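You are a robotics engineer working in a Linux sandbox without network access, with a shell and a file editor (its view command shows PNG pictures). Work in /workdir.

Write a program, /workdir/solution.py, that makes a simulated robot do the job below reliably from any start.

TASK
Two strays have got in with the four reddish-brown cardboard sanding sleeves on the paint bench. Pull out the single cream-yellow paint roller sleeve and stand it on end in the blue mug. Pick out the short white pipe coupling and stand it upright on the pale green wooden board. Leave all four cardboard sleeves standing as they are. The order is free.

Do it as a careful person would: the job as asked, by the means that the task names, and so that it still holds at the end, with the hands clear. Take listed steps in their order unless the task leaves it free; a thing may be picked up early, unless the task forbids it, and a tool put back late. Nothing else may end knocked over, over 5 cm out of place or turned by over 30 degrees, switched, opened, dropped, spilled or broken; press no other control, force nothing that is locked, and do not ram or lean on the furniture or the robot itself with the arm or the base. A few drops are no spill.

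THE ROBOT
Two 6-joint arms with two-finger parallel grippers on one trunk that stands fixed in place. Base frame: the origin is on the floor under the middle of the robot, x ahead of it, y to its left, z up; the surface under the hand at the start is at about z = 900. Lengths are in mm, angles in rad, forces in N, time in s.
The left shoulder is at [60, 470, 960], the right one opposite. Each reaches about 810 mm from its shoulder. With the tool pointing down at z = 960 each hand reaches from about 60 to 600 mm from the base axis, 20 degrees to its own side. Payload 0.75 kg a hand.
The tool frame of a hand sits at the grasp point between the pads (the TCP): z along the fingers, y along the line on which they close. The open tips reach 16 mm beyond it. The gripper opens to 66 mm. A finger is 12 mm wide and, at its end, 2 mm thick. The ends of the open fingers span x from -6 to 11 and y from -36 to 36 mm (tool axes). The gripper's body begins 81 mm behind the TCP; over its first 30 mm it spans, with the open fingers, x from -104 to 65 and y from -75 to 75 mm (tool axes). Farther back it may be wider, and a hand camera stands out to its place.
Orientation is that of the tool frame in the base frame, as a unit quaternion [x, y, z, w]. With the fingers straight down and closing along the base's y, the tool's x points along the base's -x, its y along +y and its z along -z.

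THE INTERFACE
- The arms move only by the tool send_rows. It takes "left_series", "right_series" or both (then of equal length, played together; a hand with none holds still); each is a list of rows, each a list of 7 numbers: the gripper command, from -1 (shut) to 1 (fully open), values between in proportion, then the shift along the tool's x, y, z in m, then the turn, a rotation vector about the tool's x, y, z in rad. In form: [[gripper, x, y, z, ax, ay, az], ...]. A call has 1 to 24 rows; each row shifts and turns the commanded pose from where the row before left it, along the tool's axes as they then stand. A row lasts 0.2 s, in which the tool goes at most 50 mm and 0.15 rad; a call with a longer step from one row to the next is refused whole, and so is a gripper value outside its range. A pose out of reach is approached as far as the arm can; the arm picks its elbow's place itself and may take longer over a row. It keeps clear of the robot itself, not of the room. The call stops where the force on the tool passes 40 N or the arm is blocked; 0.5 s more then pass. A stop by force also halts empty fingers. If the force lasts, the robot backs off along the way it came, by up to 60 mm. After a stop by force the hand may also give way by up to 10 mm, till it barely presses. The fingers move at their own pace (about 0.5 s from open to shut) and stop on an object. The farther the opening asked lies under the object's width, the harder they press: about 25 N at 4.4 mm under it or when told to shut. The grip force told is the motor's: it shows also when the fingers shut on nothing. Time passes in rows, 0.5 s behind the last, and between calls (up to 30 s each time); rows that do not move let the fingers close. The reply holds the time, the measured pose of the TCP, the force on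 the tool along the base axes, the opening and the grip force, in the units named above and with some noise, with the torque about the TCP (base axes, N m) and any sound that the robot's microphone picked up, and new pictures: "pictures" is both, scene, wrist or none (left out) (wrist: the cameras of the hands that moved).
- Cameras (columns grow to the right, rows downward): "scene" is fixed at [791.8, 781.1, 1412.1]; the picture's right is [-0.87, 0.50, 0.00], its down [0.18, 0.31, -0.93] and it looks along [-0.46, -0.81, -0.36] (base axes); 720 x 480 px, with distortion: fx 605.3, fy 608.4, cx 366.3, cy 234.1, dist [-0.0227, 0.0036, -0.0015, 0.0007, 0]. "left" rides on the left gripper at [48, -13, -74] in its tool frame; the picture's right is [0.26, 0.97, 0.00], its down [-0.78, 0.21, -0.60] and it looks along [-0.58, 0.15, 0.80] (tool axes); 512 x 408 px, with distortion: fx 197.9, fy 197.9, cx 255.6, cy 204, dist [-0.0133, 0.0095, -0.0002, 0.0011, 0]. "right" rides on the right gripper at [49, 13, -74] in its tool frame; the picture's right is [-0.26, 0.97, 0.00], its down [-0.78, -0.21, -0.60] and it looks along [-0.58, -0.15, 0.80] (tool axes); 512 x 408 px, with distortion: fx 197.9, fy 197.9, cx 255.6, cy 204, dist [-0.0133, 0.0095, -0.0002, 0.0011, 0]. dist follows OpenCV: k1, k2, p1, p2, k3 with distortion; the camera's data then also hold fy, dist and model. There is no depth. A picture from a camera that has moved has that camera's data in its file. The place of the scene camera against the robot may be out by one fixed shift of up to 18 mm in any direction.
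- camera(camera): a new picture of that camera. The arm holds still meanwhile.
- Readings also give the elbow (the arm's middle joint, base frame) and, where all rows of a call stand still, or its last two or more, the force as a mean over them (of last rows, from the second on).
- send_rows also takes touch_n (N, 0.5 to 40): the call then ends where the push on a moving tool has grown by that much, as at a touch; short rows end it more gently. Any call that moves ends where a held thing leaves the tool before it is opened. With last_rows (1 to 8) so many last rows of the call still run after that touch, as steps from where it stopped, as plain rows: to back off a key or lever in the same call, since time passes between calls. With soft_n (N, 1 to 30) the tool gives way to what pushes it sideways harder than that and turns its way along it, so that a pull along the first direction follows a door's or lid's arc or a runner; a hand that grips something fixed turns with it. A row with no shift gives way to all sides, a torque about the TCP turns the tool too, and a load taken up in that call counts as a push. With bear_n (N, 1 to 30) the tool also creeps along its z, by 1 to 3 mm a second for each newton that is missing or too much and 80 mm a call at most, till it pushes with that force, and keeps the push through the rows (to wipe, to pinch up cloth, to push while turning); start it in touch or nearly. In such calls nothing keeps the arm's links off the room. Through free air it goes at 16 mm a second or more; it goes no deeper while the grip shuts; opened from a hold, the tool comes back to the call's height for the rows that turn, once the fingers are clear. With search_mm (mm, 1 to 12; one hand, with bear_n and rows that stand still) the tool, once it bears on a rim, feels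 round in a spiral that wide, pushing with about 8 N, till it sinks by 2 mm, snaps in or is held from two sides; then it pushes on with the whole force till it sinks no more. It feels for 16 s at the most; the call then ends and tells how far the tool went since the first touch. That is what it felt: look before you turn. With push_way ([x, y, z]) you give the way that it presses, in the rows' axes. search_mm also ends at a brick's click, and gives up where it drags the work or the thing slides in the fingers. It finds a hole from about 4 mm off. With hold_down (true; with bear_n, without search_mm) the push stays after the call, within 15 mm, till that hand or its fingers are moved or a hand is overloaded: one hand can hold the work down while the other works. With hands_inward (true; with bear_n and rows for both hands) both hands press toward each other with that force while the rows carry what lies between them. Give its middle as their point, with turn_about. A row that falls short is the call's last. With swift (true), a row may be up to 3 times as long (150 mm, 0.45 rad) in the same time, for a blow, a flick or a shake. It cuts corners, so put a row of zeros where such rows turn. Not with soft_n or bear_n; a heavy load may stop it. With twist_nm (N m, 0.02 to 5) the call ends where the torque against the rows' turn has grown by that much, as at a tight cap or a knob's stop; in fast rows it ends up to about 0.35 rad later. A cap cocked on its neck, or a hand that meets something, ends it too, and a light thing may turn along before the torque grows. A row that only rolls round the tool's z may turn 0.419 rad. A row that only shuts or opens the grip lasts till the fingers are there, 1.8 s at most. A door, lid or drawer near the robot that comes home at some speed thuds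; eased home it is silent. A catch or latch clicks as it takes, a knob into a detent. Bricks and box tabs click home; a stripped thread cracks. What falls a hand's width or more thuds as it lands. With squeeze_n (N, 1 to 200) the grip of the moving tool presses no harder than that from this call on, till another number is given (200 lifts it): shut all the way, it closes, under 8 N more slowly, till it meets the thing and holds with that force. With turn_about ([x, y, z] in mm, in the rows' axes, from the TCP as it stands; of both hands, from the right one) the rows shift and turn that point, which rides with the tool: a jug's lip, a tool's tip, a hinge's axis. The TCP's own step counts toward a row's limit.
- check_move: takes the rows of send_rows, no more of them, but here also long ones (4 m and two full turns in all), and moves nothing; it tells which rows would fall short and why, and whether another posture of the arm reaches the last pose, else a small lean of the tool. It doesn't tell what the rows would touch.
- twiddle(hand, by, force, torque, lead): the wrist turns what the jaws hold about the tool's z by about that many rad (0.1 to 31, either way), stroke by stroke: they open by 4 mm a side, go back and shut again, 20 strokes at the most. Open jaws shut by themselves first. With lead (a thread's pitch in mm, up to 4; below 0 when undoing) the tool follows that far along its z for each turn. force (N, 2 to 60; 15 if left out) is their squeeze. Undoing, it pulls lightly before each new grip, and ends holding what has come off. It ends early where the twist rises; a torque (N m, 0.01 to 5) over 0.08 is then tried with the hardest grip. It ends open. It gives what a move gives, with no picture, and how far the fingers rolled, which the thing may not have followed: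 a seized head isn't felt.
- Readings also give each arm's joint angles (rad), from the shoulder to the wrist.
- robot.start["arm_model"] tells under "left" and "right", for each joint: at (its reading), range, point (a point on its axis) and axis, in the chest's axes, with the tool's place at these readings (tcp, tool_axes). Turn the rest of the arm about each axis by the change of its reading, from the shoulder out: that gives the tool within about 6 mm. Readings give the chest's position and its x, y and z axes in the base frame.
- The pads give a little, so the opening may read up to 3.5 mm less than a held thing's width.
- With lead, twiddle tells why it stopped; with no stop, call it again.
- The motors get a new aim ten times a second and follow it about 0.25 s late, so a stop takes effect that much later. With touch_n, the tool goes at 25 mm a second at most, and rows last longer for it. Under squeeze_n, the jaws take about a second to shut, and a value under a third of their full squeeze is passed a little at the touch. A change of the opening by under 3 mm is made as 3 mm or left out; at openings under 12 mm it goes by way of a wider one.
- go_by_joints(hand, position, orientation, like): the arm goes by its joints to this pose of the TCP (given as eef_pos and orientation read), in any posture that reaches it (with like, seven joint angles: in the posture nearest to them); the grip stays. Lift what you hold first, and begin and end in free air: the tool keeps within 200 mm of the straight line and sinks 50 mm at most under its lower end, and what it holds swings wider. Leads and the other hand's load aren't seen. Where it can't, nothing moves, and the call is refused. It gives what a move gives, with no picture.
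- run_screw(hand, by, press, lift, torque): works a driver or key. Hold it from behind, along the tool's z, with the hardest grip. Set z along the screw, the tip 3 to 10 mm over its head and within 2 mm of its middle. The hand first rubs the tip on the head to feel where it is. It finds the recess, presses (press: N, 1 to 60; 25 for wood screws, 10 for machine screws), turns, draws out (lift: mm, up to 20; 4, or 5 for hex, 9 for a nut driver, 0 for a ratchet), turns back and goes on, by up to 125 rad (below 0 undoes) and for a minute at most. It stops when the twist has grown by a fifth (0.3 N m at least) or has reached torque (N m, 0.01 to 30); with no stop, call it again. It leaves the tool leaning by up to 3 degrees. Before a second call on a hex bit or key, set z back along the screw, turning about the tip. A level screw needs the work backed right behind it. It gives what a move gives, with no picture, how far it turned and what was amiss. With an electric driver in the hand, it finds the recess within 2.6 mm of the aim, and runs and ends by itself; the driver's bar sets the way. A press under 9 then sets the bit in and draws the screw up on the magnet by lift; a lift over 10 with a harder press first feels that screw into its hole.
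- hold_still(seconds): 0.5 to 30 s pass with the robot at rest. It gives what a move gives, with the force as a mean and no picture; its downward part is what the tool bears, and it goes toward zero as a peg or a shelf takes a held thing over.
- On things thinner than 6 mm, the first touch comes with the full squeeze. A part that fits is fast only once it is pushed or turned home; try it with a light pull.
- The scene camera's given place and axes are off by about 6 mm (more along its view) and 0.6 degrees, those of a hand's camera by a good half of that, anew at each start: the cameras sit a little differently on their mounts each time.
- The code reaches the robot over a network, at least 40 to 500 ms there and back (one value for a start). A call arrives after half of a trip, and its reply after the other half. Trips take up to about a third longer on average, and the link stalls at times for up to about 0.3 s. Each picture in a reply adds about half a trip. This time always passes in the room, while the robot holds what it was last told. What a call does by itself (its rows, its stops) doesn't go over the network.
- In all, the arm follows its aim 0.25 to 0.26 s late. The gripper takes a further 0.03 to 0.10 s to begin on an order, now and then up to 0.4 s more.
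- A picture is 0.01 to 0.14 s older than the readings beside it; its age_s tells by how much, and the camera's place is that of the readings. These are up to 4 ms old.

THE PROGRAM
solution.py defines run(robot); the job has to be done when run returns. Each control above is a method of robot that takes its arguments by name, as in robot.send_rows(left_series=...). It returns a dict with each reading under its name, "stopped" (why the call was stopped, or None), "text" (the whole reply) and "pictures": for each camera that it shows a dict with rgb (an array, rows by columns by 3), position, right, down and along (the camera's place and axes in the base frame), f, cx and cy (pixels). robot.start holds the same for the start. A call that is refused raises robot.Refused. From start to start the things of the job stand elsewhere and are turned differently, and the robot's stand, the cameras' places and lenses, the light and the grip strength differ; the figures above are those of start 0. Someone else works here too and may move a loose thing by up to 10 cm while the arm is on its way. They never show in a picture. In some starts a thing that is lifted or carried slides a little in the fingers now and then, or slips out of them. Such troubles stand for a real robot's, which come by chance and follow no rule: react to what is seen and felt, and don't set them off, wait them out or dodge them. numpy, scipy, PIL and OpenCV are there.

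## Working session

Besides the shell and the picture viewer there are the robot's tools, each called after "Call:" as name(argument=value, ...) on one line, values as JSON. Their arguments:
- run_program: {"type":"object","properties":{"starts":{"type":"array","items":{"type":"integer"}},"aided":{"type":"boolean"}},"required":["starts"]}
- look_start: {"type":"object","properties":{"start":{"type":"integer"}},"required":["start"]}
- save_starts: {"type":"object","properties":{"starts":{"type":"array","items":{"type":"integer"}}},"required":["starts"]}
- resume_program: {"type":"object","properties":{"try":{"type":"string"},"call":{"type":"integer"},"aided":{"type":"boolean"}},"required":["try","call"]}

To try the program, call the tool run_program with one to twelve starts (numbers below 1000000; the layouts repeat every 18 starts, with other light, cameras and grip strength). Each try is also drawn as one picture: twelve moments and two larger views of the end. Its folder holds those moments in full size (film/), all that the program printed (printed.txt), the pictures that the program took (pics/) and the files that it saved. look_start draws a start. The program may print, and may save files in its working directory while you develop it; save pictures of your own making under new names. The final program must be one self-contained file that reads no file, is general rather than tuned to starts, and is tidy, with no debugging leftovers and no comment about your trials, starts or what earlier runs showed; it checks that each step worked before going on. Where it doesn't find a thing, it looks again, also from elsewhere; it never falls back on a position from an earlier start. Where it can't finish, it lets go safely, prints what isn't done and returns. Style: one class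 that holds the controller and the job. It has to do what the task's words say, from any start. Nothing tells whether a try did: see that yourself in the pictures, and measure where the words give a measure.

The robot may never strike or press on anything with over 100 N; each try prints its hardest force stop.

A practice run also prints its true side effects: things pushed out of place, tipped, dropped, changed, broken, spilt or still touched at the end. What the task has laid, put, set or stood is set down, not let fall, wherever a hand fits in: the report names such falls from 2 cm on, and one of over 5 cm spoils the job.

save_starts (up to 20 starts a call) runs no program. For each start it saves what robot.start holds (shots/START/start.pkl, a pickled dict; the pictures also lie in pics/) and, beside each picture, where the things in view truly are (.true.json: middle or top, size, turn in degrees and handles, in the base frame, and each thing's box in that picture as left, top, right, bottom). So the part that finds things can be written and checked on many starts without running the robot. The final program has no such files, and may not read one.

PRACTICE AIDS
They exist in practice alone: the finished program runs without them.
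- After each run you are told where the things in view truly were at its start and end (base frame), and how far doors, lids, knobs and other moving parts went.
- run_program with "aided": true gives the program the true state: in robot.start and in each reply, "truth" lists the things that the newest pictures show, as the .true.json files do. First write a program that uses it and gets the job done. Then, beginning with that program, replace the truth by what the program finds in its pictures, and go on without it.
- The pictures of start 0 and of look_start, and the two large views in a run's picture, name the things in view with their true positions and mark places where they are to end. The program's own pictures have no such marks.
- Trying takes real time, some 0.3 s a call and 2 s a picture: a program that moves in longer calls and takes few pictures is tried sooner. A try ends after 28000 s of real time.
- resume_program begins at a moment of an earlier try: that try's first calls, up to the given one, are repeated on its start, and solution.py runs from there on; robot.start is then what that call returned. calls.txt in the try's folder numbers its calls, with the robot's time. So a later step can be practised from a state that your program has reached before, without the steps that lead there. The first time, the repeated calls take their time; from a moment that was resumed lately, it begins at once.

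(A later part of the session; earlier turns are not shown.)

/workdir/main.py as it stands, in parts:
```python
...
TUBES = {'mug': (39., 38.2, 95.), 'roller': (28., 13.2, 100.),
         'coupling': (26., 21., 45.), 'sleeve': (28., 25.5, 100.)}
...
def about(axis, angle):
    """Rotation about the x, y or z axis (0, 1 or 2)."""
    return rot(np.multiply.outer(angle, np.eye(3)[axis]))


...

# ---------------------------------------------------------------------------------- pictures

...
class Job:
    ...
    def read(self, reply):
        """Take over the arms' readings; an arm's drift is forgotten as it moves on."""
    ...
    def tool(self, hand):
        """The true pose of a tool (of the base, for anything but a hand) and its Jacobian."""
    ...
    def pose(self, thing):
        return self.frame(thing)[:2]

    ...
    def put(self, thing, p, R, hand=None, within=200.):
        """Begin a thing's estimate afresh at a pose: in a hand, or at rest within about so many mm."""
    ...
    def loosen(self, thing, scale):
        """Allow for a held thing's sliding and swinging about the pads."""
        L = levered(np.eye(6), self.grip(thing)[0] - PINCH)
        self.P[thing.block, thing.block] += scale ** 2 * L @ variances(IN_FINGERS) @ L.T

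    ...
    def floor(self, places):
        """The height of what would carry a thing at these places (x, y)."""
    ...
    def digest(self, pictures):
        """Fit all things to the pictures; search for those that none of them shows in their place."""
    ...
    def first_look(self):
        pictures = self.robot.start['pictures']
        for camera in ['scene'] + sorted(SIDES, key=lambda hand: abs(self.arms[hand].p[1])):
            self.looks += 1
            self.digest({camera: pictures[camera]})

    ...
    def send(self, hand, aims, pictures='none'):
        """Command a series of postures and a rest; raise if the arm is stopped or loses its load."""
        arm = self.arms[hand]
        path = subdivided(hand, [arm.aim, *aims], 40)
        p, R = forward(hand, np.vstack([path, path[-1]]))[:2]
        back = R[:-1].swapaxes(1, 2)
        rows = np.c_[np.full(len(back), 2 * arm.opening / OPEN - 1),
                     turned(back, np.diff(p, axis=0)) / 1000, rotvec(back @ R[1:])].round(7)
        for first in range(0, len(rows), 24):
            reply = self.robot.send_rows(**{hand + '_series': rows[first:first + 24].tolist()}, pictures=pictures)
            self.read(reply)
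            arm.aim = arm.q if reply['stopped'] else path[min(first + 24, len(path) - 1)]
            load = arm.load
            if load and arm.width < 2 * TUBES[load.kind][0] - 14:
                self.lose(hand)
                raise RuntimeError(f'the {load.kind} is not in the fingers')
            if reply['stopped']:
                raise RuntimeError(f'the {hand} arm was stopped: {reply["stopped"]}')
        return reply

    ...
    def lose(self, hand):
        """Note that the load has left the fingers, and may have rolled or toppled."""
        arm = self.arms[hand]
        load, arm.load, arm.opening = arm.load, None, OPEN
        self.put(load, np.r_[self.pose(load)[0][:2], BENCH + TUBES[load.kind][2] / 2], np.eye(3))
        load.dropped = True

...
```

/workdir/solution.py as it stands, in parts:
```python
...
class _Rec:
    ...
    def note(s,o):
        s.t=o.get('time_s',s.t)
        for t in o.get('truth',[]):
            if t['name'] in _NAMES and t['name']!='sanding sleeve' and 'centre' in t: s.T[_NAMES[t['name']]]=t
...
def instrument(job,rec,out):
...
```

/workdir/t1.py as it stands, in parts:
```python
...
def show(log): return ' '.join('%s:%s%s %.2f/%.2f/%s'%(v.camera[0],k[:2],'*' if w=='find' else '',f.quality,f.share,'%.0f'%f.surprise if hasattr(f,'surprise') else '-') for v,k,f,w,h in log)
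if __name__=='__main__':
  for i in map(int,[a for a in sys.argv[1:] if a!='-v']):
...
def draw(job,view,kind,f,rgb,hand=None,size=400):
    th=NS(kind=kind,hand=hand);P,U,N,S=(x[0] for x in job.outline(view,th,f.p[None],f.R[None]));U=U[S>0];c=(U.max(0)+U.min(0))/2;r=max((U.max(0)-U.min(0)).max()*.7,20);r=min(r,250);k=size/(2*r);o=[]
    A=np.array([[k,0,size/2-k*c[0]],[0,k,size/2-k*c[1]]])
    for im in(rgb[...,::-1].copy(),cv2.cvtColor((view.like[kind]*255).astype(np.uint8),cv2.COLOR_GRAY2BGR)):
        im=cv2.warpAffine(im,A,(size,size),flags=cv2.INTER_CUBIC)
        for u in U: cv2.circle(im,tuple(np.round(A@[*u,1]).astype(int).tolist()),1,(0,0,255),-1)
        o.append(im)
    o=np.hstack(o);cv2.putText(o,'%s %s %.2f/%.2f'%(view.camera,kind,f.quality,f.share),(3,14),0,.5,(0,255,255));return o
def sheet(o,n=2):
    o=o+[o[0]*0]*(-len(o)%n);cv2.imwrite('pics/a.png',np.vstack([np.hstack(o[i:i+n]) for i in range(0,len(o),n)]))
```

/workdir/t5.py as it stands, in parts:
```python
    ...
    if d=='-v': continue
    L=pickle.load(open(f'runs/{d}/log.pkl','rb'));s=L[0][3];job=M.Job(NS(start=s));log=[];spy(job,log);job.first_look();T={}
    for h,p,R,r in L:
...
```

Call:
run_program(starts=[0,2,5,14], aided=true)

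```text
start 0: the program ran to its end; ended at 151 s after 87 calls; force stops 0; side effects: mug was pushed out of place; mug is still touched; mug does not stay where it was left; picture: runs/007_start0/film.png
truly, at the start (base frame, mm): small roller sleeve middle [451.0, -154.0, 950.0], turned 0.0 degrees; mug middle [430.0, -276.0, 947.0], turned 56.0 degrees; drain coupling middle [429.0, -76.0, 922.0], turned 144.0 degrees; old painted drawer front middle [342.0, 140.0, 909.0], turned 89.0 degrees; sanding sleeve middle [576.0, -175.0, 950.0], turned -124.0 degrees; sanding sleeve middle [590.0, -96.0, 950.0], turned 180.0 degrees; sanding sleeve middle [727.0, -140.0, 950.0], turned 26.0 degrees; sanding sleeve middle [730.0, -50.0, 950.0], turned -59.0 degrees; primed drawer front middle [398.0, 454.0, 909.0], turned -88.0 degrees; sanding pad middle [398.0, -420.0, 914.0], turned -80.0 degrees; open paint can middle [638.0, 434.0, 937.0], turned -90.0 degrees; paint brush middle [559.0, 249.0, 908.0], turned 88.0 degrees
truly, at the end (base frame, mm): small roller sleeve middle [424.0, -147.0, 1085.0], turned -29.0 degrees; mug middle [431.0, -138.0, 1073.0], turned 43.0 degrees; drain coupling middle [429.0, -76.0, 922.0], turned 144.0 degrees; old painted drawer front middle [342.0, 140.0, 909.0], turned 89.0 degrees; sanding sleeve middle [576.0, -175.0, 950.0], turned -124.0 degrees; sanding sleeve middle [590.0, -96.0, 950.0], turned 180.0 degrees; sanding sleeve middle [727.0, -140.0, 950.0], turned 26.0 degrees; sanding sleeve middle [730.0, -50.0, 950.0], turned -59.0 degrees; primed drawer front middle [398.0, 454.0, 909.0], turned -88.0 degrees; sanding pad middle [398.0, -420.0, 914.0], turned -80.0 degrees; paint brush middle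 [559.0, 249.0, 908.0], turned 88.0 degrees; finishing drawer middle [482.0, -200.0, 700.0], slid to 0.0 (shut 0.0, open 340.0); open paint can middle [638.0, 434.0, 937.0], turned -90.0 degrees
truly, parts that move: finishing drawer slides from 0 (shut) to 340 (open) mm: 0 at the start, 0 to 0 on the way, 0 at the end
EXC **k)
  File "solution.py", line 943, in release
    self.search(load)
    ~~~~~~~~~~~^^^^^^
  File "solution.py", line 999, in g
    r=f(*a,**k)
  File "solution.py", line 863, in search
    raise RuntimeError(f'the {thing.kind} is nowhere to be seen')
RuntimeError: the roller is nowhere to be seen

start 2: the program ran to its end; ended at 197 s after 99 calls; force stops 0; side effects: mug was pushed out of place; mug is still touched; picture: runs/007_start2/film.png
truly, at the start (base frame, mm): small roller sleeve middle [417.0, -17.0, 950.0], turned -76.0 degrees; mug middle [424.0, -143.0, 947.0], turned 152.0 degrees; drain coupling middle [571.0, 70.0, 922.0], turned 168.0 degrees; old painted drawer front middle [401.0, 288.0, 909.0], turned 100.0 degrees; sanding sleeve middle [583.0, -64.0, 950.0], turned -97.0 degrees; sanding sleeve middle [652.0, 50.0, 950.0], turned 180.0 degrees; sanding sleeve middle [741.0, 10.0, 950.0], turned -118.0 degrees; sanding sleeve middle [691.0, 193.0, 950.0], turned -112.0 degrees; sanding pad middle [398.0, -420.0, 914.0], turned -80.0 degrees
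truly, at the end (base frame, mm): small roller sleeve middle [418.0, -149.0, 1078.0], turned -154.0 degrees; mug middle [402.0, -135.0, 1072.0], turned 124.0 degrees; drain coupling middle [571.0, 70.0, 922.0], turned 168.0 degrees; old painted drawer front middle [401.0, 288.0, 909.0], turned 100.0 degrees; sanding sleeve middle [583.0, -64.0, 950.0], turned -97.0 degrees; sanding sleeve middle [652.0, 50.0, 950.0], turned 180.0 degrees; sanding sleeve middle [741.0, 10.0, 950.0], turned -118.0 degrees; sanding sleeve middle [691.0, 193.0, 950.0], turned -112.0 degrees; sanding pad middle [398.0, -420.0, 914.0], turned -80.0 degrees; primed drawer front middle [460.0, 600.0, 909.0], turned -88.0 degrees; finishing drawer middle [482.0, -200.0, 700.0], slid to 0.0 (shut 0.0, open 340.0); paint brush middle [621.0, 395.0, 908.0], turned 88.0 degrees
truly, parts that move: finishing drawer slides from 0 (shut) to 340 (open) mm: 0 at the start, 0 to 0 on the way, 0 at the end
EXC **k)
  File "solution.py", line 943, in release
    self.search(load)
    ~~~~~~~~~~~^^^^^^
  File "solution.py", line 999, in g
    r=f(*a,**k)
  File "solution.py", line 863, in search
    raise RuntimeError(f'the {thing.kind} is nowhere to be seen')
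RuntimeError: the roller is nowhere to be seen

start 5: the program ran to its end; ended at 152 s after 87 calls; force stops 0; side effects: mug was pushed out of place; mug is still touched; picture: runs/007_start5/film.png
truly, at the start (base frame, mm): small roller sleeve middle [442.0, -74.0, 950.0], turned -68.0 degrees; mug middle [412.0, -210.0, 947.0], turned -103.0 degrees; drain coupling middle [395.0, 28.0, 922.0], turned -169.0 degrees; old painted drawer front middle [393.0, 280.0, 909.0], turned -2.0 degrees; sanding sleeve middle [561.0, -57.0, 950.0], turned 110.0 degrees; sanding sleeve middle [561.0, 41.0, 950.0], turned 45.0 degrees; sanding sleeve middle [661.0, -22.0, 950.0], turned 177.0 degrees; sanding sleeve middle [683.0, 157.0, 950.0], turned 126.0 degrees; sanding pad middle [398.0, -420.0, 914.0], turned -80.0 degrees; paint brush middle [559.0, 354.0, 908.0], turned 88.0 degrees
truly, at the end (base frame, mm): small roller sleeve middle [424.0, -146.0, 1082.0], turned -116.0 degrees; mug middle [406.0, -161.0, 1077.0], turned -131.0 degrees; drain coupling middle [395.0, 28.0, 922.0], turned -169.0 degrees; old painted drawer front middle [393.0, 280.0, 909.0], turned -2.0 degrees; sanding sleeve middle [561.0, -57.0, 950.0], turned 110.0 degrees; sanding sleeve middle [561.0, 41.0, 950.0], turned 45.0 degrees; sanding sleeve middle [661.0, -22.0, 950.0], turned 177.0 degrees; sanding sleeve middle [683.0, 157.0, 950.0], turned 126.0 degrees; primed drawer front middle [398.0, 559.0, 909.0], turned -88.0 degrees; sanding pad middle [398.0, -420.0, 914.0], turned -80.0 degrees; paint brush middle [559.0, 354.0, 908.0], turned 88.0 degrees; finishing drawer middle [482.0, -200.0, 700.0], slid to 0.0 (shut 0.0, open 340.0)
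truly, parts that move: finishing drawer slides from 0 (shut) to 340 (open) mm: 0 at the start, 0 to 0 on the way, 0 at the end
EXC **k)
  File "solution.py", line 943, in release
    self.search(load)
    ~~~~~~~~~~~^^^^^^
  File "solution.py", line 999, in g
    r=f(*a,**k)
  File "solution.py", line 863, in search
    raise RuntimeError(f'the {thing.kind} is nowhere to be seen')
RuntimeError: the roller is nowhere to be seen

start 14: the program ran to its end; ended at 172 s after 84 calls; force stops 0; side effects: mug was pushed out of place; mug is still touched; picture: runs/007_start14/film.png
truly, at the start (base frame, mm): small roller sleeve middle [516.0, -122.0, 950.0], turned -129.0 degrees; mug middle [382.0, -151.0, 947.0], turned 128.0 degrees; drain coupling middle [529.0, 22.0, 922.0], turned -11.0 degrees; old painted drawer front middle [431.0, 194.0, 909.0], turned 93.0 degrees; sanding sleeve middle [637.0, -186.0, 950.0], turned 134.0 degrees; sanding sleeve middle [604.0, 26.0, 950.0], turned -82.0 degrees; sanding sleeve middle [704.0, -46.0, 950.0], turned -113.0 degrees; sanding sleeve middle [669.0, 113.0, 950.0], turned -66.0 degrees; primed drawer front middle [448.0, 516.0, 909.0], turned -88.0 degrees; sanding pad middle [448.0, -470.0, 914.0], turned -80.0 degrees; paint brush middle [609.0, 311.0, 908.0], turned 88.0 degrees
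truly, at the end (base frame, mm): small roller sleeve middle [417.0, -149.0, 1080.0], turned -143.0 degrees; mug middle [408.0, -134.0, 1071.0], turned 101.0 degrees; drain coupling middle [529.0, 22.0, 922.0], turned -11.0 degrees; old painted drawer front middle [431.0, 194.0, 909.0], turned 93.0 degrees; sanding sleeve middle [637.0, -186.0, 950.0], turned 134.0 degrees; sanding sleeve middle [604.0, 26.0, 950.0], turned -82.0 degrees; sanding sleeve middle [704.0, -46.0, 950.0], turned -113.0 degrees; sanding sleeve middle [669.0, 113.0, 950.0], turned -66.0 degrees; primed drawer front middle [448.0, 516.0, 909.0], turned -88.0 degrees; sanding pad middle [448.0, -470.0, 914.0], turned -80.0 degrees; paint brush middle [609.0, 311.0, 908.0], turned 88.0 degrees
truly, parts that move: finishing drawer slides from 0 (shut) to 340 (open) mm: 0 at the start, 0 to 0 on the way, 0 at the end
EXC **k)
  File "solution.py", line 943, in release
    self.search(load)
    ~~~~~~~~~~~^^^^^^
  File "solution.py", line 999, in g
    r=f(*a,**k)
  File "solution.py", line 863, in search
    raise RuntimeError(f'the {thing.kind} is nowhere to be seen')
RuntimeError: the roller is nowhere to be seen
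```

```bash
cd /workdir; wc -l main.py; head -75 runs/007_start0/dev.txt | cut -c1-260
```

```text
976 main.py
#0 0s LOOK mu 415,-312,948 e4,20,-1 | ro 449,-171,950 e2,17,-0 | bo 342,129,909 e0,11,0 | co 428,-92,923 e1,16,-1 | sl 4
#0 0s       s:ro*84/84/3 s:bo*97/97/1 s:co*89/89/1 s:sl*97/96/3 s:mu*83/61/4 s:sl*96/94/4 s:sl*99/55/1 s:sl*99/52/1
#0 0s LOOK mu 419,-287,948 e0,-4,-1 | ro 452,-151,950 e-1,-3,-0 | bo 346,147,909 e-4,-7,0 | co?431,-72,922 e-2,-4,-0 | sl 4
#0 0s       r:fi99/91/1 r:mu90/90/4 r:ro99/80/6 r:bo85/21/1
#0 0s LOOK mu?419,-289,948 e0,-3,-1 | ro?453,-153,950 e-2,-1,0 | bo 347,146,909 e-5,-6,0 | co?432,-73,922 e-3,-3,-0 | sl 4
#0 0s       l:fi99/99/5 l:bo99/65/8
#0 0s PICK roller
#0 0s PLAN roller right cost 0.0 tilt 24 az 45 mug [38.2 24.6 76.7  2.8 54.1 -7.6]
#0 0s travel left [ 270.  410. 1170.]
#2 4s   glide l [ 270.  410. 1170.] err [ 2.4 -1.3 -1.6] 0.7deg n 1 F [0.4, 0.8, 7.4] w 66.0
#2 4s travel right [ 419.1 -186.5 1103.4]
#4 9s   glide r [ 419.1 -186.5 1103.4] err [ 2.1  2.2 -3.2] 0.3deg n 1 F [13.4, 12.0, 7.1] w 66.0
#5 10s LOOK mu 419,-289,948 e-0,-3,-1 | ro 452,-152,950 e-1,-2,-0 | bo 346,145,909 e-4,-5,0 | co 431,-73,923 e-2,-3,-1 | sl 4
#5 10s       r:fi99/93/3 r:ro98/98/3 r:bo92/23/1 r:co87/87/0 s:mu94/70/2 s:ro90/84/1 s:bo97/97/1 s:co87/87/1
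#7 13s   glide r [ 433.9 -170.8 1055.2] err [ 0.1 -0.3  0.4] 0.1deg n 2 F [3.0, 1.3, 6.9] w 66.0
#8 14s LOOK mu?419,-289,948 e0,-3,-1 | ro 452,-152,950 e-1,-2,-0 | bo?346,145,909 e-4,-5,0 | co 431,-74,923 e-2,-2,-1 | sl 4
#8 14s       r:fi97/95/0 r:ro99/99/3 r:co85/85/0 r:bo*91/19/- r:bo*46/11/- r:bo*0/0/-
#11 18s   glide r [ 442.2 -162.2 1027.9] err [-0.   0.6 -0.3] 0.3deg n 3 F [0.7, 1.4, -6.9] w 66.0
#12 19s LOOK mu?419,-289,948 e0,-3,-1 | ro 452,-152,950 e-1,-2,-0 | bo?345,145,909 e-3,-5,0 | co 431,-74,922 e-2,-2,-0 | sl 4
#12 19s       r:fi97/87/1 r:ro99/99/1 r:co83/66/0 r:bo*0/0/- r:bo*0/0/- r:bo*0/0/-
#15 23s   glide r [ 451.3 -152.9  998.7] err [ 1.1 -0.4 -0.3] 0.2deg n 3 F [-11.7, -10.9, -4.1] w 66.0
#16 23s LOOK mu?419,-289,948 e0,-3,-1 | ro 452,-152,950 e-1,-2,-0 | bo?345,145,909 e-3,-5,0 | co 431,-74,922 e-2,-2,-0 | sl 4
#16 23s       r:fi96/72/1 r:ro97/97/1 r:co75/46/0 r:sl*71/47/2
#17 25s FINGERS 0 55.0 24.6
#18 26s   glide r [ 453.9 -152.3 1024.3] err [-1.8 -0.7 -4.9] 1.1deg n 1 F [-0.9, -1.2, -9.1] w 55.0
#19 27s LOOK mu?419,-289,948 e0,-3,-1 | ro 451,-153,972 t0.8 e-0,-2,-1 | grip depth 11.5 off -1.6 y -0.1 lean 23.7 roll -0.6 | bo?345,145,909 e-3,-5,0 | co 431,-74,922 e-2,-2,-0 | sl 4
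#19 27s       r:ro98/98/1 r:co84/73/0 r:bo*0/0/- r:sl*99/58/1 r:bo*0/0/-
#19 27s STAND right mug
#19 27s travel right [ 419.5 -288.4 1108.9]
#20 30s   glide r [ 452.2 -152.8 1108.9] err [-1.4  0.9  4.5] 0.6deg n 1 F [-15.7, -12.6, -12.6] w 55.0
#22 33s   glide r [ 419.5 -288.4 1108.9] err [-0.9 -1.7  0.3] 0.2deg n 1 F [11.5, 6.9, 5.4] w 55.0
#23 34s LOOK mu 419,-290,948 e-0,-2,-1 | ro 417,-291,1061 e1,-1,-1 | grip depth 11.7 off -1.6 y 0.1 lean 23.7 roll -0.6 | bo 345,144,909 e-3,-4,0 | co 431,-74,922 e-2,-2,-0 | sl 4
#23 34s       r:mu80/29/1 r:ro89/89/0 r:bo99/21/0 r:co98/98/1 s:mu90/82/4 s:ro79/79/2 s:bo97/97/1 s:co87/87/0 s:sl*99/55/1
#25 36s   glide r [ 420.  -289.1 1108.8] err [ 0.5  0.9 -0.9] 0.2deg n 2 F [-5.6, -2.6, -2.8] w 55.0
#26 37s LOOK mu 419,-290,948 e-0,-2,-1 | ro 420,-289,1060 e0,-1,-1 | grip depth 11.4 off -1.6 y 0.2 lean 23.8 roll -0.6 | bo 345,144,909 e-3,-4,0 | co 431,-74,922 e-2,-2,-0 | sl 4
#26 37s       r:mu94/29/1 r:ro94/94/0 r:bo99/21/0 r:co99/99/1
#27 38s   glide r [ 420.1 -289.3 1103. ] err [ 0.3 -0.1 -0.6] 0.2deg n 1 F [3.7, 0.9, 7.1] w 55.0
#28 39s LOOK mu 419,-290,948 e0,-2,-1 | ro 419,-290,1054 e1,-2,-1 | grip depth 11.5 off -2.0 y 0.1 lean 23.7 roll -0.6 | bo?345,144,909 e-3,-4,0 | co 431,-74,922 e-2,-2,-0 | sl 4
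#28 39s       r:mu84/29/1 r:ro90/90/0 r:co99/99/1
#30 42s   glide r [ 420.3 -289.1 1072.9] err [-1.2  0.4 -0.1] 0.3deg n 2 F [1.9, 1.6, 6.8] w 55.0
#31 43s LOOK mu 419,-290,948 e0,-2,-1 | ro 419,-289,1024 e0,-1,-1 | grip depth 11.8 off -1.8 y 0.1 lean 23.6 roll -0.5 | bo?345,144,909 e-3,-4,0 | co 431,-74,922 e-2,-2,-0 | sl 4
#31 43s       r:mu68/38/2 r:ro89/69/0 r:co97/76/1
#33 46s   glide r [ 420.2 -289.2 1011.7] err [ 1.  -0.  -0.3] 0.4deg n 2 F [2.2, 0.6, 6.3] w 55.0
#34 47s   glide r [ 420.2 -289.2 1002.2] err [0.3 1.6 3.7] 0.3deg n 1 F [2.7, 2.9, 12.0] w 55.0
#34 47s RELEASE right
#35 54s FINGERS 66.0 58.7 0.0
#37 56s   glide r [ 417.1 -289.7 1055.2] err [ 0.7 -0.9  0.4] 0.5deg n 2 F [3.7, 0.7, -8.4] w 58.7
#38 59s   glide r [ 392.4 -303.6 1129.2] err [-0.6  1.   0.1] 0.5deg n 1 F [1.5, 0.5, -12.9] w 58.7
#39 59s LOOK mu?419,-290,948 e-29,-16,123 | ro?420,-288,956 e-29,-16,125 | bo 345,144,909 e-3,-4,0 | co 431,-74,922 e-2,-2,-0 | sl 4
#39 59s       r:fi67/60/0 r:mu3/2/- r:ro9/4/- r:bo99/27/0 r:co89/89/1 s:mu4/3/- s:ro0/0/- s:bo97/97/0 s:co87/87/0 r:mu*9/5/- r:mu*13/7/- r:mu*17/10/-
#40 59s LOOK mu?420,-290,948 e-29,-16,124 | ro?420,-288,956 e-29,-15,125 | bo 345,144,909 e-3,-4,0 | co 431,-74,922 e-2,-2,-0 | sl 4
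#40 59s       l:fi99/95/1 l:bo84/41/2
#40 59s SEARCH roller
#40 59s travel right [ 294.4 -253.1 1130. ]
#42 64s   glide r [ 294.4 -253.1 1130. ] err [0.6 0.2 0.7] 0.4deg n 1 F [-8.4, -9.8, -14.8] w 58.7
#43 65s LOOK mu?420,-290,948 e-142,38,124 | ro?420,-288,956 e-137,37,129 | bo 345,144,909 e-3,-4,0 | co 431,-74,922 e-2,-2,-0 | sl 4
#43 65s       r:fi71/52/3 r:mu4/3/- r:ro17/9/- r:co98/98/1 s:mu4/3/- s:ro0/0/- s:bo97/97/0 s:co87/87/0 r:ro*75/30/- r:ro*41/24/- r:ro*43/11/-
#44 65s LOOK mu?420,-290,948 e-142,39,124 | ro?420,-288,956 e-137,37,129 | bo 345,144,909 e-3,-4,0 | co 431,-74,922 e-2,-2,-0 | sl 4
#44 65s       l:fi99/95/0 l:bo84/41/1
#44 65s travel right [ 270. -410. 1170.]
#45 68s   glide r [ 295.2 -253.7 1170. ] err [-1.1 -0.9 -0.5] 0.1deg n 1 F [-8.6, -10.4, -17.9] w 58.7
#47 72s   glide r [ 270. -410. 1170.] err [ 0.2 -0.9 -0.3] 0.3deg n 1 F [8.1, 1.6, 5.3] w 58.7
#47 72s travel left [ 255.7   20.7 1130. ]
#49 78s   glide l [ 255.7   20.7 1130. ] err [-0.5 -0.7  0. ] 0.2deg n 1 F [0.8, -3.2, 8.2] w 66.0
#50 78s LOOK mu?421,-292,948 e-166,-134,162 | ro?420,-288,956 e-161,-131,167 | bo 345,142,909 e-3,-2,0 | co 431,-76,922 e-2,-0,-0 | sl 4
#50 78s       l:fi99/99/1 l:mu4/3/- l:ro0/0/- l:bo99/62/8 l:co95/95/1 s:mu4/3/- s:ro0/0/- s:bo97/97/0 s:co87/87/1
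#51 78s LOOK mu?421,-292,948 e-166,-134,162 | ro?420,-288,956 e-161,-131,167 | bo 345,142,909 e-3,-2,0 | co 431,-76,922 e-2,-0,-0 | sl 4
#51 78s       r:fi71/58/3 r:mu2/2/- r:ro19/10/- r:co91/29/1 r:ro*40/23/- r:ro*39/25/- r:ro*34/19/-
#51 78s travel left [ 270.  410. 1170.]
#52 82s   glide l [ 240.5   53.7 1170. ] err [-0.1  0.3 -3.5] 0.7deg n 1 F [2.7, -5.1, -3.2] w 66.0
#54 87s   glide l [ 270.  410. 1170.] err [ 1.8  1.5 -3.5] 1.1deg n 1 F [-6.7, 1.0, -10.8] w 66.0
#54 87s travel right [ 350.5 -161.7 1130. ]
#57 93s   glide r [ 350.5 -161.7 1130. ] err [-0.6  1.1 -2. ] 0.6deg n 2 F [-0.3, 0.1, -12.2] w 58.9
#58 94s LOOK mu?421,-292,948 e-90,127,121 | ro -- | bo 345,142,909 e-3,-2,0 | co 432,-76,922 e-3,-0,-0 | sl 4
#58 94s       r:fi67/56/2 r:mu5/3/- r:bo64/19/- r:co22/17/- s:mu3/3/- s:bo97/97/0 s:co89/89/0 r:ro*47/20/- r:ro*63/13/- r:ro*41/23/-
```

View /workdir/runs/007_start0/film.png

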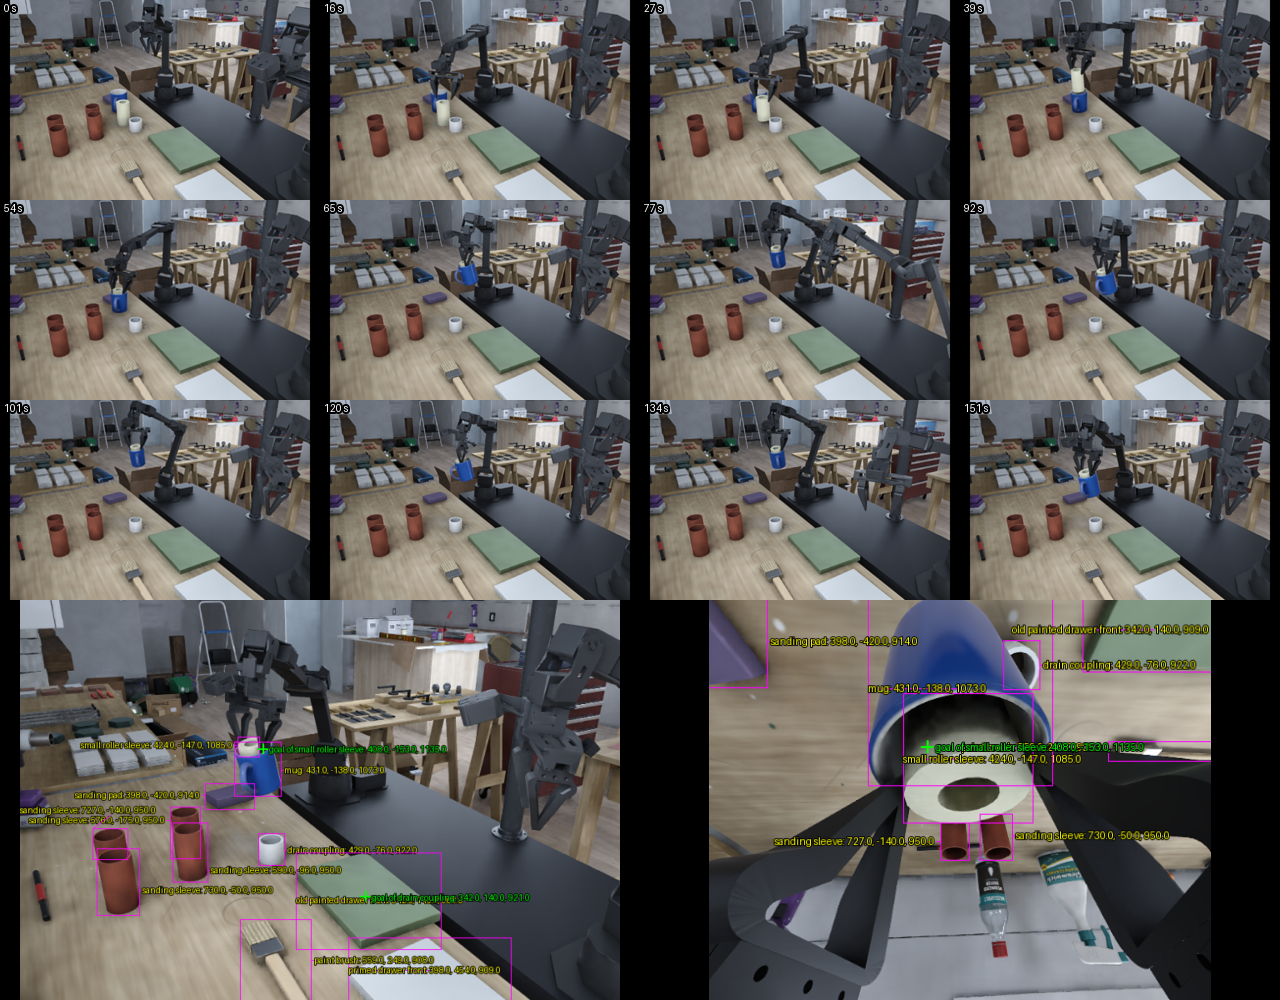

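```bash
cd /workdir; for s in 2 5 14; do grep -B3 -A2 RELEASE runs/007_start$s/dev.txt | cut -c1-150; grep -o 'grip depth[^|]*' runs/007_start$s/dev.txt | tr '\n' ';'; echo; done; python3 - <<'E'
import pickle,numpy as np
for s in (0,2,5,14):
    L=pickle.load(open(f'runs/007_start{s}/log.pkl','rb'))
    for i,(n,k,o) in enumerate(L[28:44]):
        T={t['name']:t for t in o.get('truth',[])}
        if 'mug' in T and 'small roller sleeve' in T: print(s,i+28,o.get('right_width'),T['mug']['centre'],T['small roller sleeve']['centre'],T['small roller sleeve'].get('size'))
print(T['small roller sleeve'],T['mug'])
E
```

```text
#44 73s       r:mu81/31/5 r:ro96/74/0 r:sl*70/58/-
#46 77s   glide r [ 445.7 -148.9 1011.9] err [ 0.3  0.5 -0.7] 0.4deg n 2 F [2.5, 2.6, 6.9] w 56.3
#47 78s   glide r [ 445.7 -148.9 1002.4] err [1.2 0.4 3.1] 0.1deg n 1 F [5.5, 3.8, 12.8] w 56.3
#47 78s RELEASE right
#48 85s FINGERS 66.0 58.9 0.0
#50 88s   glide r [ 443.5 -151.4 1054.7] err [-1.8  1.5  0.3] 0.8deg n 2 F [-1.2, 0.0, -13.3] w 58.9
grip depth 11.4 off -3.0 y -0.4 lean 23.5 roll 0.1 ;grip depth 11.7 off -3.3 y -0.0 lean 24.3 roll 0.0 ;grip depth 11.4 off -3.3 y 0.1 lean 24.2 roll 0.1 ;grip depth 11.4 off -3.2 y 0.1 lean 24.3 roll 0.0 ;grip depth 11.5 off -2.9 y 0.4 lean 24.1 roll 0.1 ;grip depth 11.4 off -2.9 y 0.4 lean 24.2 roll 0.0 ;grip depth 11.6 off -3.2 y 0.4 lean 24.1 roll 0.1 ;
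#32 45s       r:mu69/36/1 r:ro98/76/0 r:co97/57/0
#34 49s   glide r [ 415.8 -189.6 1010.3] err [ 0.4  1.  -0.6] 0.5deg n 2 F [1.7, 0.4, 6.7] w 55.4
#35 50s   glide r [ 415.8 -189.6 1000.8] err [0.7 0.5 3.3] 0.6deg n 1 F [6.4, 5.7, 15.4] w 55.4
#35 50s RELEASE right
#36 56s FINGERS 66.0 57.5 0.0
#38 59s   glide r [ 414.  -191.8 1053.7] err [ 0.1 -0.2  0.9] 0.2deg n 2 F [1.8, 1.1, -8.9] w 57.6
grip depth 12.8 off -0.3 y -0.0 lean 23.4 roll -0.4 ;grip depth 12.8 off -1.4 y -0.2 lean 22.9 roll -0.2 ;grip depth 12.9 off -1.4 y -0.1 lean 22.8 roll -0.2 ;grip depth 13.1 off -1.4 y -0.1 lean 22.8 roll -0.3 ;grip depth 13.1 off -1.4 y -0.3 lean 22.7 roll -0.3 ;
#28 48s       r:mu66/31/1 r:ro99/77/0
#31 53s   glide r [ 395.6 -167.9 1013.2] err [0.8 0.1 0.4] 0.4deg n 3 F [-12.0, -9.7, -5.4] w 57.2
#32 54s   glide r [ 395.6 -167.9 1003.7] err [1.7 1.5 2.9] 0.9deg n 1 F [3.0, 3.9, 10.2] w 57.2
#32 54s RELEASE right
#33 61s FINGERS 66.0 60.7 0.1
#35 64s   glide r [ 394.3 -169.3 1055.8] err [-0.4  0.9  1.1] 0.3deg n 2 F [0.2, -0.2, -12.3] w 60.8
grip depth 12.6 off -0.7 y 0.1 lean 23.8 roll 0.1 ;grip depth 10.5 off -0.4 y 0.3 lean 24.0 roll 0.1 ;grip depth 10.3 off -0.5 y 0.4 lean 24.0 roll 0.2 ;grip depth 10.3 off -0.5 y 0.4 lean 24.1 roll 0.2 ;grip depth 10.2 off -0.5 y 0.5 lean 23.9 roll 0.3 ;
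0 28 55.0 [430.0, -276.0, 947.0] [420.0, -292.0, 1053.0] [56.0, 56.0, 100.0]
0 29 55.0 [430.0, -276.0, 947.0] [419.0, -290.0, 1026.0] [56.0, 56.0, 100.0]
0 30 55.0 [430.0, -276.0, 947.0] [419.0, -290.0, 1024.0] [56.0, 56.0, 100.0]
0 31 55.0 [430.0, -276.0, 947.0] [419.0, -290.0, 1023.0] [56.0, 56.0, 100.0]
0 32 55.0 [430.0, -276.0, 947.0] [423.0, -291.0, 965.0] [56.0, 56.0, 100.0]
0 33 55.0 [430.0, -276.0, 947.0] [421.0, -291.0, 963.0] [56.0, 56.0, 100.0]
0 34 55.0 [430.0, -276.0, 947.0] [420.0, -289.0, 957.0] [56.0, 56.0, 100.0]
0 35 58.7 [430.0, -276.0, 948.0] [420.0, -289.0, 957.0] [56.0, 56.0, 100.0]
0 36 58.7 [421.0, -280.0, 986.0] [412.0, -293.0, 996.0] [56.0, 56.0, 100.0]
0 37 58.7 [427.0, -279.0, 997.0] [417.0, -292.0, 1007.0] [56.0, 56.0, 100.0]
0 38 58.7 [401.0, -290.0, 1071.0] [391.0, -304.0, 1080.0] [56.0, 56.0, 100.0]
0 39 58.7 [401.0, -290.0, 1071.0] [391.0, -304.0, 1081.0] [56.0, 56.0, 100.0]
0 40 None [401.0, -290.0, 1072.0] [391.0, -303.0, 1081.0] [56.0, 56.0, 100.0]
0 41 58.7 [296.0, -248.0, 1073.0] [283.0, -251.0, 1086.0] [56.0, 56.0, 100.0]
0 42 58.7 [296.0, -248.0, 1072.0] [283.0, -251.0, 1085.0] [56.0, 56.0, 100.0]
0 43 58.7 [296.0, -248.0, 1072.0] [283.0, -251.0, 1085.0] [56.0, 56.0, 100.0]
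2 28 57.0 [424.0, -143.0, 947.0] [356.0, -55.0, 971.0] [56.0, 56.0, 100.0]
2 29 57.0 [424.0, -143.0, 947.0] [354.0, -55.0, 1064.0] [56.0, 56.0, 100.0]
2 30 56.3 [424.0, -143.0, 947.0] [443.0, -147.0, 1057.0] [56.0, 56.0, 100.0]
2 31 56.3 [424.0, -143.0, 947.0] [442.0, -150.0, 1059.0] [56.0, 56.0, 100.0]
2 32 56.3 [424.0, -143.0, 947.0] [442.0, -150.0, 1059.0] [56.0, 56.0, 100.0]
2 33 56.3 [424.0, -143.0, 947.0] [441.0, -151.0, 1060.0] [56.0, 56.0, 100.0]
2 34 56.3 [424.0, -143.0, 947.0] [441.0, -151.0, 1060.0] [56.0, 56.0, 100.0]
2 35 None [424.0, -143.0, 947.0] [441.0, -151.0, 1060.0] [56.0, 56.0, 100.0]
2 36 56.3 [424.0, -143.0, 947.0] [440.0, -150.0, 1054.0] [56.0, 56.0, 100.0]
2 37 56.3 [424.0, -143.0, 947.0] [440.0, -151.0, 1054.0] [56.0, 56.0, 100.0]
2 38 None [424.0, -143.0, 947.0] [440.0, -151.0, 1054.0] [56.0, 56.0, 100.0]
2 39 56.3 [424.0, -143.0, 947.0] [439.0, -151.0, 1024.0] [56.0, 56.0, 100.0]
2 40 56.3 [424.0, -143.0, 947.0] [438.0, -152.0, 1024.0] [56.0, 56.0, 100.0]
2 41 56.3 [424.0, -143.0, 947.0] [442.0, -152.0, 1023.0] [56.0, 56.0, 100.0]
2 42 56.3 [424.0, -143.0, 947.0] [443.0, -152.0, 1023.0] [56.0, 56.0, 100.0]
2 43 56.3 [424.0, -143.0, 947.0] [439.0, -152.0, 1022.0] [56.0, 56.0, 100.0]
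5 28 55.4 [412.0, -210.0, 947.0] [417.0, -192.0, 1055.0] [56.0, 56.0, 100.0]
5 29 55.4 [412.0, -210.0, 947.0] [417.0, -192.0, 1055.0] [56.0, 56.0, 100.0]
5 30 55.4 [412.0, -210.0, 947.0] [418.0, -192.0, 1026.0] [56.0, 56.0, 100.0]
5 31 55.4 [412.0, -210.0, 947.0] [417.0, -192.0, 1023.0] [56.0, 56.0, 100.0]
5 32 55.4 [412.0, -210.0, 947.0] [417.0, -192.0, 1023.0] [56.0, 56.0, 100.0]
5 33 55.4 [412.0, -210.0, 947.0] [416.0, -192.0, 966.0] [56.0, 56.0, 100.0]
5 34 55.4 [412.0, -210.0, 947.0] [417.0, -191.0, 963.0] [56.0, 56.0, 100.0]
5 35 55.4 [412.0, -210.0, 948.0] [417.0, -191.0, 957.0] [56.0, 56.0, 100.0]
5 36 57.5 [412.0, -209.0, 947.0] [417.0, -191.0, 957.0] [56.0, 56.0, 100.0]
5 37 57.5 [406.0, -215.0, 984.0] [412.0, -196.0, 993.0] [56.0, 56.0, 100.0]
5 38 57.6 [409.0, -213.0, 997.0] [415.0, -194.0, 1007.0] [56.0, 56.0, 100.0]
5 39 57.6 [387.0, -233.0, 1070.0] [393.0, -215.0, 1080.0] [56.0, 56.0, 100.0]
5 40 57.6 [387.0, -233.0, 1071.0] [393.0, -215.0, 1081.0] [56.0, 56.0, 100.0]
5 41 None [387.0, -233.0, 1071.0] [393.0, -215.0, 1081.0] [56.0, 56.0, 100.0]
5 42 57.6 [257.0, -199.0, 1083.0] [275.0, -190.0, 1088.0] [56.0, 56.0, 100.0]
5 43 57.6 [254.0, -199.0, 1081.0] [273.0, -190.0, 1086.0] [56.0, 56.0, 100.0]
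14 28 57.2 [382.0, -151.0, 947.0] [393.0, -164.0, 1025.0] [56.0, 56.0, 100.0]
14 29 57.2 [382.0, -151.0, 947.0] [391.0, -165.0, 964.0] [56.0, 56.0, 100.0]
14 30 57.2 [382.0, -151.0, 947.0] [393.0, -167.0, 961.0] [56.0, 56.0, 100.0]
14 31 57.2 [382.0, -151.0, 947.0] [394.0, -166.0, 964.0] [56.0, 56.0, 100.0]
14 32 57.2 [382.0, -151.0, 947.0] [395.0, -164.0, 957.0] [56.0, 56.0, 100.0]
14 33 60.7 [382.0, -151.0, 948.0] [395.0, -163.0, 957.0] [56.0, 56.0, 100.0]
14 34 60.8 [378.0, -158.0, 986.0] [391.0, -170.0, 995.0] [56.0, 56.0, 100.0]
14 35 60.8 [379.0, -153.0, 998.0] [392.0, -165.0, 1008.0] [56.0, 56.0, 100.0]
14 36 60.8 [360.0, -176.0, 1071.0] [373.0, -188.0, 1081.0] [56.0, 56.0, 100.0]
14 37 60.8 [360.0, -176.0, 1072.0] [373.0, -188.0, 1081.0] [56.0, 56.0, 100.0]
14 38 None [360.0, -176.0, 1072.0] [373.0, -188.0, 1082.0] [56.0, 56.0, 100.0]
14 39 60.8 [245.0, -153.0, 1076.0] [250.0, -171.0, 1085.0] [56.0, 56.0, 100.0]
14 40 60.8 [246.0, -154.0, 1074.0] [251.0, -171.0, 1083.0] [56.0, 56.0, 100.0]
14 41 60.8 [246.0, -154.0, 1074.0] [251.0, -171.0, 1083.0] [56.0, 56.0, 100.0]
14 42 None [246.0, -154.0, 1073.0] [251.0, -172.0, 1082.0] [56.0, 56.0, 100.0]
14 43 60.8 [246.0, -154.0, 1111.0] [250.0, -172.0, 1120.0] [56.0, 56.0, 100.0]
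{'name': 'small roller sleeve', 'centre': [250.0, -172.0, 1120.0], 'size': [56.0, 56.0, 100.0], 'yaw': -155.0, 'tilt': 16, 'foot_top_z': [1062.0, 1177.0]} {'name': 'mug', 'centre': [246.0, -154.0, 1111.0], 'size': [116.0, 78.0, 95.0], 'yaw': 88.0, 'tilt': 16, 'foot_top_z': [1052.0, 1169.0], 'handles': [[250.0, -101.0, 1116.0]]}
```

```bash
cd /workdir; sed -n '/PICK/,/RELEASE/p' runs/007_start2/dev.txt | cut -c1-230 | sed 's/| bo.*//' ; cat > replay.py <<'E'
"""replay a recorded run through the current main.py's perception, feeding recorded replies regardless of the rows"""
from t1 import *
import solution as D
class Done(Exception): pass
def load(d):
    L=pickle.load(open(f'runs/{d}/log.pkl','rb'))
    for n,k,o in L:
        for c in o.get('pictures',{}).values(): c['rgb']=cv2.imdecode(c['rgb'],1)
    return L
def events(d):
    ev={}
    for l in open(f'runs/{d}/dev.txt'):
        w=l.split()
        if l[0]=='#' and len(w)>2 and w[2] in('RELEASE','LOSE','PICK','FINGERS'): ev.setdefault(int(w[0][1:]),[]).append(w[2:])
    return ev
def replay(d,hook=None,out=None,upto=9999):
    L=load(d);ev=events(d);rec=D._Rec(NS(start=L[0][2],Refused=Exception));job=M.Job(rec);job.rec=rec
    if out: D.instrument(job,rec,out)
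    if hook: hook(job)
    job.first_look();kind='roller'
    for i,(n,k,o) in enumerate(L[:upto+1]):
        if i:
            rec.log.append((n,k,o));rec.note(o)
            if n=='send_rows':
                hand='left' if 'left_series' in k else 'right';job.read(o);arm=job.arms[hand];g=k[hand+'_series'][-1][0]
                if g==-1 and not arm.load and arm.width>40:
                    t=job.named[kind];p,R=job.pose(t)
                    if R[:,2]@job.tool(hand)[1][:,2]>0.1:R=R@M.about(0,np.pi)
                    arm.load=t;job.put(t,p,R,hand)
                if o['pictures']:
                    job.looks+=1
                    if arm.load: job.loosen(arm.load,.5)
            if o.get('pictures'): job.digest(o['pictures'])
        for e in ev.get(i,[]):
            if e[0]=='PICK':kind=e[1]
            if e[0]=='LOSE' and job.arms[e[1]].load:job.lose(e[1])
            if e[0]=='RELEASE':
                arm=job.arms[e[1]];t,arm.load=arm.load,None;p=job.pose(t)[0];job.put(t,np.r_[p[:2],job.floor(p[None,:2])[0]+M.TUBES[t.kind][2]/2],np.eye(3),within=3)
    return job
if __name__=='__main__':
    # replay.py run kind from to [camera]
    o=[]
    for a in sys.argv[1:]:
        d,kind,a,b,*cam=a.split(':')
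        def hook(job):
            m=job.match
            def match(view,thing,p,R,sp):
                f=m(view,thing,p,R,sp);i=len(job.rec.log)-1
                if thing.kind==kind and i>=int(a) and (not cam or cam[0]==view.camera):
                    im=draw(job,view,kind,f,job.rec.log[-1][2]['pictures'][view.camera]['rgb'],thing.hand,size=380);cv2.putText(im,'#%d'%i,(3,30),0,.5,(0,255,255));o.append(im)
                return f
            job.match=match
        replay(d,hook,upto=int(b))
    sheet(o[:8],2)
E
python3 replay.py 007_start2:mug:30:44:right 007_start0:mug:23:31:right
```

```text
#0 0s PICK roller
#0 0s PLAN roller right cost 0.0 tilt 30 az 45 mug [51.8 37.4 58.6 -4.2 54.3  8.3]
#0 0s travel left [ 270.  410. 1170.]
#2 6s   glide l [ 270.  410. 1170.] err [ 2.1  1.4 -0.1] 0.7deg n 1 F [1.7, 0.8, 7.4] w 65.9
#2 6s travel right [ 389.5  -59.6 1098. ]
#4 13s   glide r [ 389.5  -59.6 1098. ] err [ 1.   2.1 -0.3] 0.1deg n 1 F [13.4, 19.2, 9.2] w 65.9
#5 14s LOOK mu 444,-155,947 e-3,3,-0 | ro 422,-15,950 e-5,-2,-0 
#5 14s       r:fi97/95/3 r:mu9/3/- r:ro96/96/5 r:bo99/51/8 r:co78/78/3 s:mu97/84/3 s:ro87/87/2 s:bo94/94/1 s:co82/82/1
#6 17s   glide r [ 398.7  -37.8 1052.2] err [-0.3 -1.1  3.4] 0.4deg n 1 F [2.6, 2.2, 6.2] w 65.9
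#7 18s LOOK mu?444,-155,947 e-4,3,-0 | ro?422,-15,950 e-65,-37,-0 
#7 18s       r:fi99/99/1 r:mu52/19/- r:ro3/2/- r:bo99/37/3 r:co88/73/1
#8 18s LOOK mu 445,-154,947 e-4,2,-0 | ro 363,-49,950 e-6,-3,-0 
#8 18s       s:mu95/82/2 s:ro15/12/- s:bo94/94/0 s:co81/81/1 s:ro*85/85/3
#9 20s   glide r [ 396.5  -42.6 1061.1] err [-0.5 -0.9 -6.8] 1.1deg n 1 F [-0.5, -1.6, -9.6] w 65.9
#9 20s PLAN roller right cost -0.9 tilt 24 az 90 mug [ 49.8  30.8  66.8  14.5  64.9 -42.2]
#9 20s travel right [ 362.6  -96.9 1103.5]
#10 22s   glide r [ 396.   -43.5 1103.5] err [-1.5  1.   4.6] 0.6deg n 1 F [-13.8, -18.4, -12.9] w 65.9
#12 26s   glide r [ 362.6  -96.9 1103.5] err [-0.8 -0.8 -0.2] 0.4deg n 1 F [12.9, 13.4, 6.2] w 65.9
#13 27s LOOK mu 446,-150,948 e-5,-2,-1 | ro 362,-52,950 e-5,-0,0 
#13 27s       r:fi99/85/6 r:mu87/26/1 r:ro88/88/4 r:bo99/99/9 r:co60/30/- s:mu97/97/2 s:ro87/87/2 s:bo94/94/0 s:co79/79/1
#14 30s   glide r [ 361.6  -77.9 1055.1] err [ 2.8 -0.6 -0.6] 0.3deg n 1 F [-6.2, -8.3, -3.8] w 65.9
#15 31s LOOK mu?446,-150,948 e-5,-2,-1 | ro 361,-52,950 e-4,-0,-0 
#15 31s       r:fi99/91/7 r:mu50/12/- r:ro89/89/2 r:bo94/94/5
#20 38s   glide r [ 361.2  -65.8 1027.7] err [1.2 0.6 1.1] 0.2deg n 5 F [-1.6, -3.8, -8.4] w 65.9
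#21 39s LOOK mu?446,-150,948 e-5,-2,-1 | ro 361,-52,950 e-4,0,-0 
#21 39s       r:fi99/89/4 r:mu23/5/- r:ro89/89/1 r:bo90/90/6
#24 44s   glide r [361.  -53.  998.6] err [-0.4  0.7 -0.6] 0.5deg n 3 F [0.6, -1.8, -4.9] w 65.9
#25 45s LOOK mu?446,-150,948 e-5,-2,-1 | ro 361,-52,950 e-4,0,-0 
#25 45s       r:fi99/76/1 r:ro84/84/1 r:bo75/55/5
#26 46s FINGERS 0 57.0 30.2
#27 48s   glide r [ 361.1  -50.5 1024.3] err [-1.2 -2.  -6. ] 1.2deg n 1 F [-1.4, -2.1, -9.3] w 57.0
#28 49s LOOK mu?446,-150,948 e-5,-2,-1 | ro 360,-55,971 e-4,-0,0 | grip depth 11.4 off -3.0 y -0.4 lean 23.5 roll 0.1 
#28 49s       r:ro94/94/1 r:bo94/62/5
#28 49s STAND right mug
#28 49s travel right [ 447.1 -148.  1109.1]
#29 52s   glide r [ 359.5  -52.5 1109.1] err [-1.5 -0.2  3.3] 0.2deg n 1 F [-14.8, -19.5, -14.4] w 57.0
#31 57s   glide r [ 447.1 -148.  1109.1] err [ 1.  -0.3 -0.3] 0.4deg n 1 F [16.3, 12.9, 6.5] w 56.3
#32 58s LOOK mu 444,-150,948 e-4,-2,-1 | ro 446,-150,1060 t1.1 e-4,-0,-1 | grip depth 11.7 off -3.3 y -0.0 lean 24.3 roll 0.0 
#32 58s       r:ro99/99/1 r:bo99/21/3 s:mu88/84/4 s:ro68/68/5 s:bo95/95/0 s:co81/81/0
#33 60s   glide r [ 446.1 -148.5 1108.8] err [ 0.9 -0.4  0.7] 0.6deg n 1 F [17.9, 14.3, 10.5] w 56.3
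#34 60s LOOK mu?445,-150,948 e-4,-2,-1 | ro 445,-151,1061 e-4,-0,-1 | grip depth 11.4 off -3.3 y 0.1 lean 24.2 roll 0.1 
#34 60s       r:ro98/98/0 r:bo91/19/- r:bo*0/0/- r:bo*82/18/- r:bo*0/0/-
#35 60s LOOK mu 444,-150,948 e-4,-2,-1 | ro 445,-151,1061 e-4,-0,-1 | grip depth 11.4 off -3.2 y 0.1 lean 24.3 roll 0.0 
#35 60s       s:mu86/82/4 s:ro72/72/5 s:bo94/94/0 s:co83/83/1
#36 63s   glide r [ 446.  -148.7 1103.1] err [-0.2  0.4  0.9] 0.2deg n 1 F [17.8, 14.0, 10.2] w 56.3
#37 64s LOOK mu?444,-150,948 e-4,-2,-1 | ro 444,-150,1056 e-4,-1,-2 | grip depth 11.5 off -2.9 y 0.4 lean 24.1 roll 0.1 
#37 64s       r:ro98/98/1 r:bo0/0/- r:bo*0/0/- r:bo*99/21/- r:bo*0/0/- r:sl*70/47/-
#38 64s LOOK mu 444,-150,948 e-3,-2,-1 | ro 444,-150,1056 e-4,-1,-2 | grip depth 11.4 off -2.9 y 0.4 lean 24.2 roll 0.0 
#38 64s       s:mu82/75/6 s:ro70/70/5 s:bo92/92/0 s:co85/85/0
#43 72s   glide r [ 445.8 -149.2 1073. ] err [-0.9 -0.1 -1.1] 0.6deg n 5 F [12.7, 9.4, 1.3] w 56.3
#44 73s LOOK mu 444,-150,948 e-3,-2,-1 | ro 443,-151,1023 e-4,-1,-1 | grip depth 11.6 off -3.2 y 0.4 lean 24.1 roll 0.1 
#44 73s       r:mu81/31/5 r:ro96/74/0 r:sl*70/58/-
#46 77s   glide r [ 445.7 -148.9 1011.9] err [ 0.3  0.5 -0.7] 0.4deg n 2 F [2.5, 2.6, 6.9] w 56.3
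#47 78s   glide r [ 445.7 -148.9 1002.4] err [1.2 0.4 3.1] 0.1deg n 1 F [5.5, 3.8, 12.8] w 56.3
#47 78s RELEASE right
```

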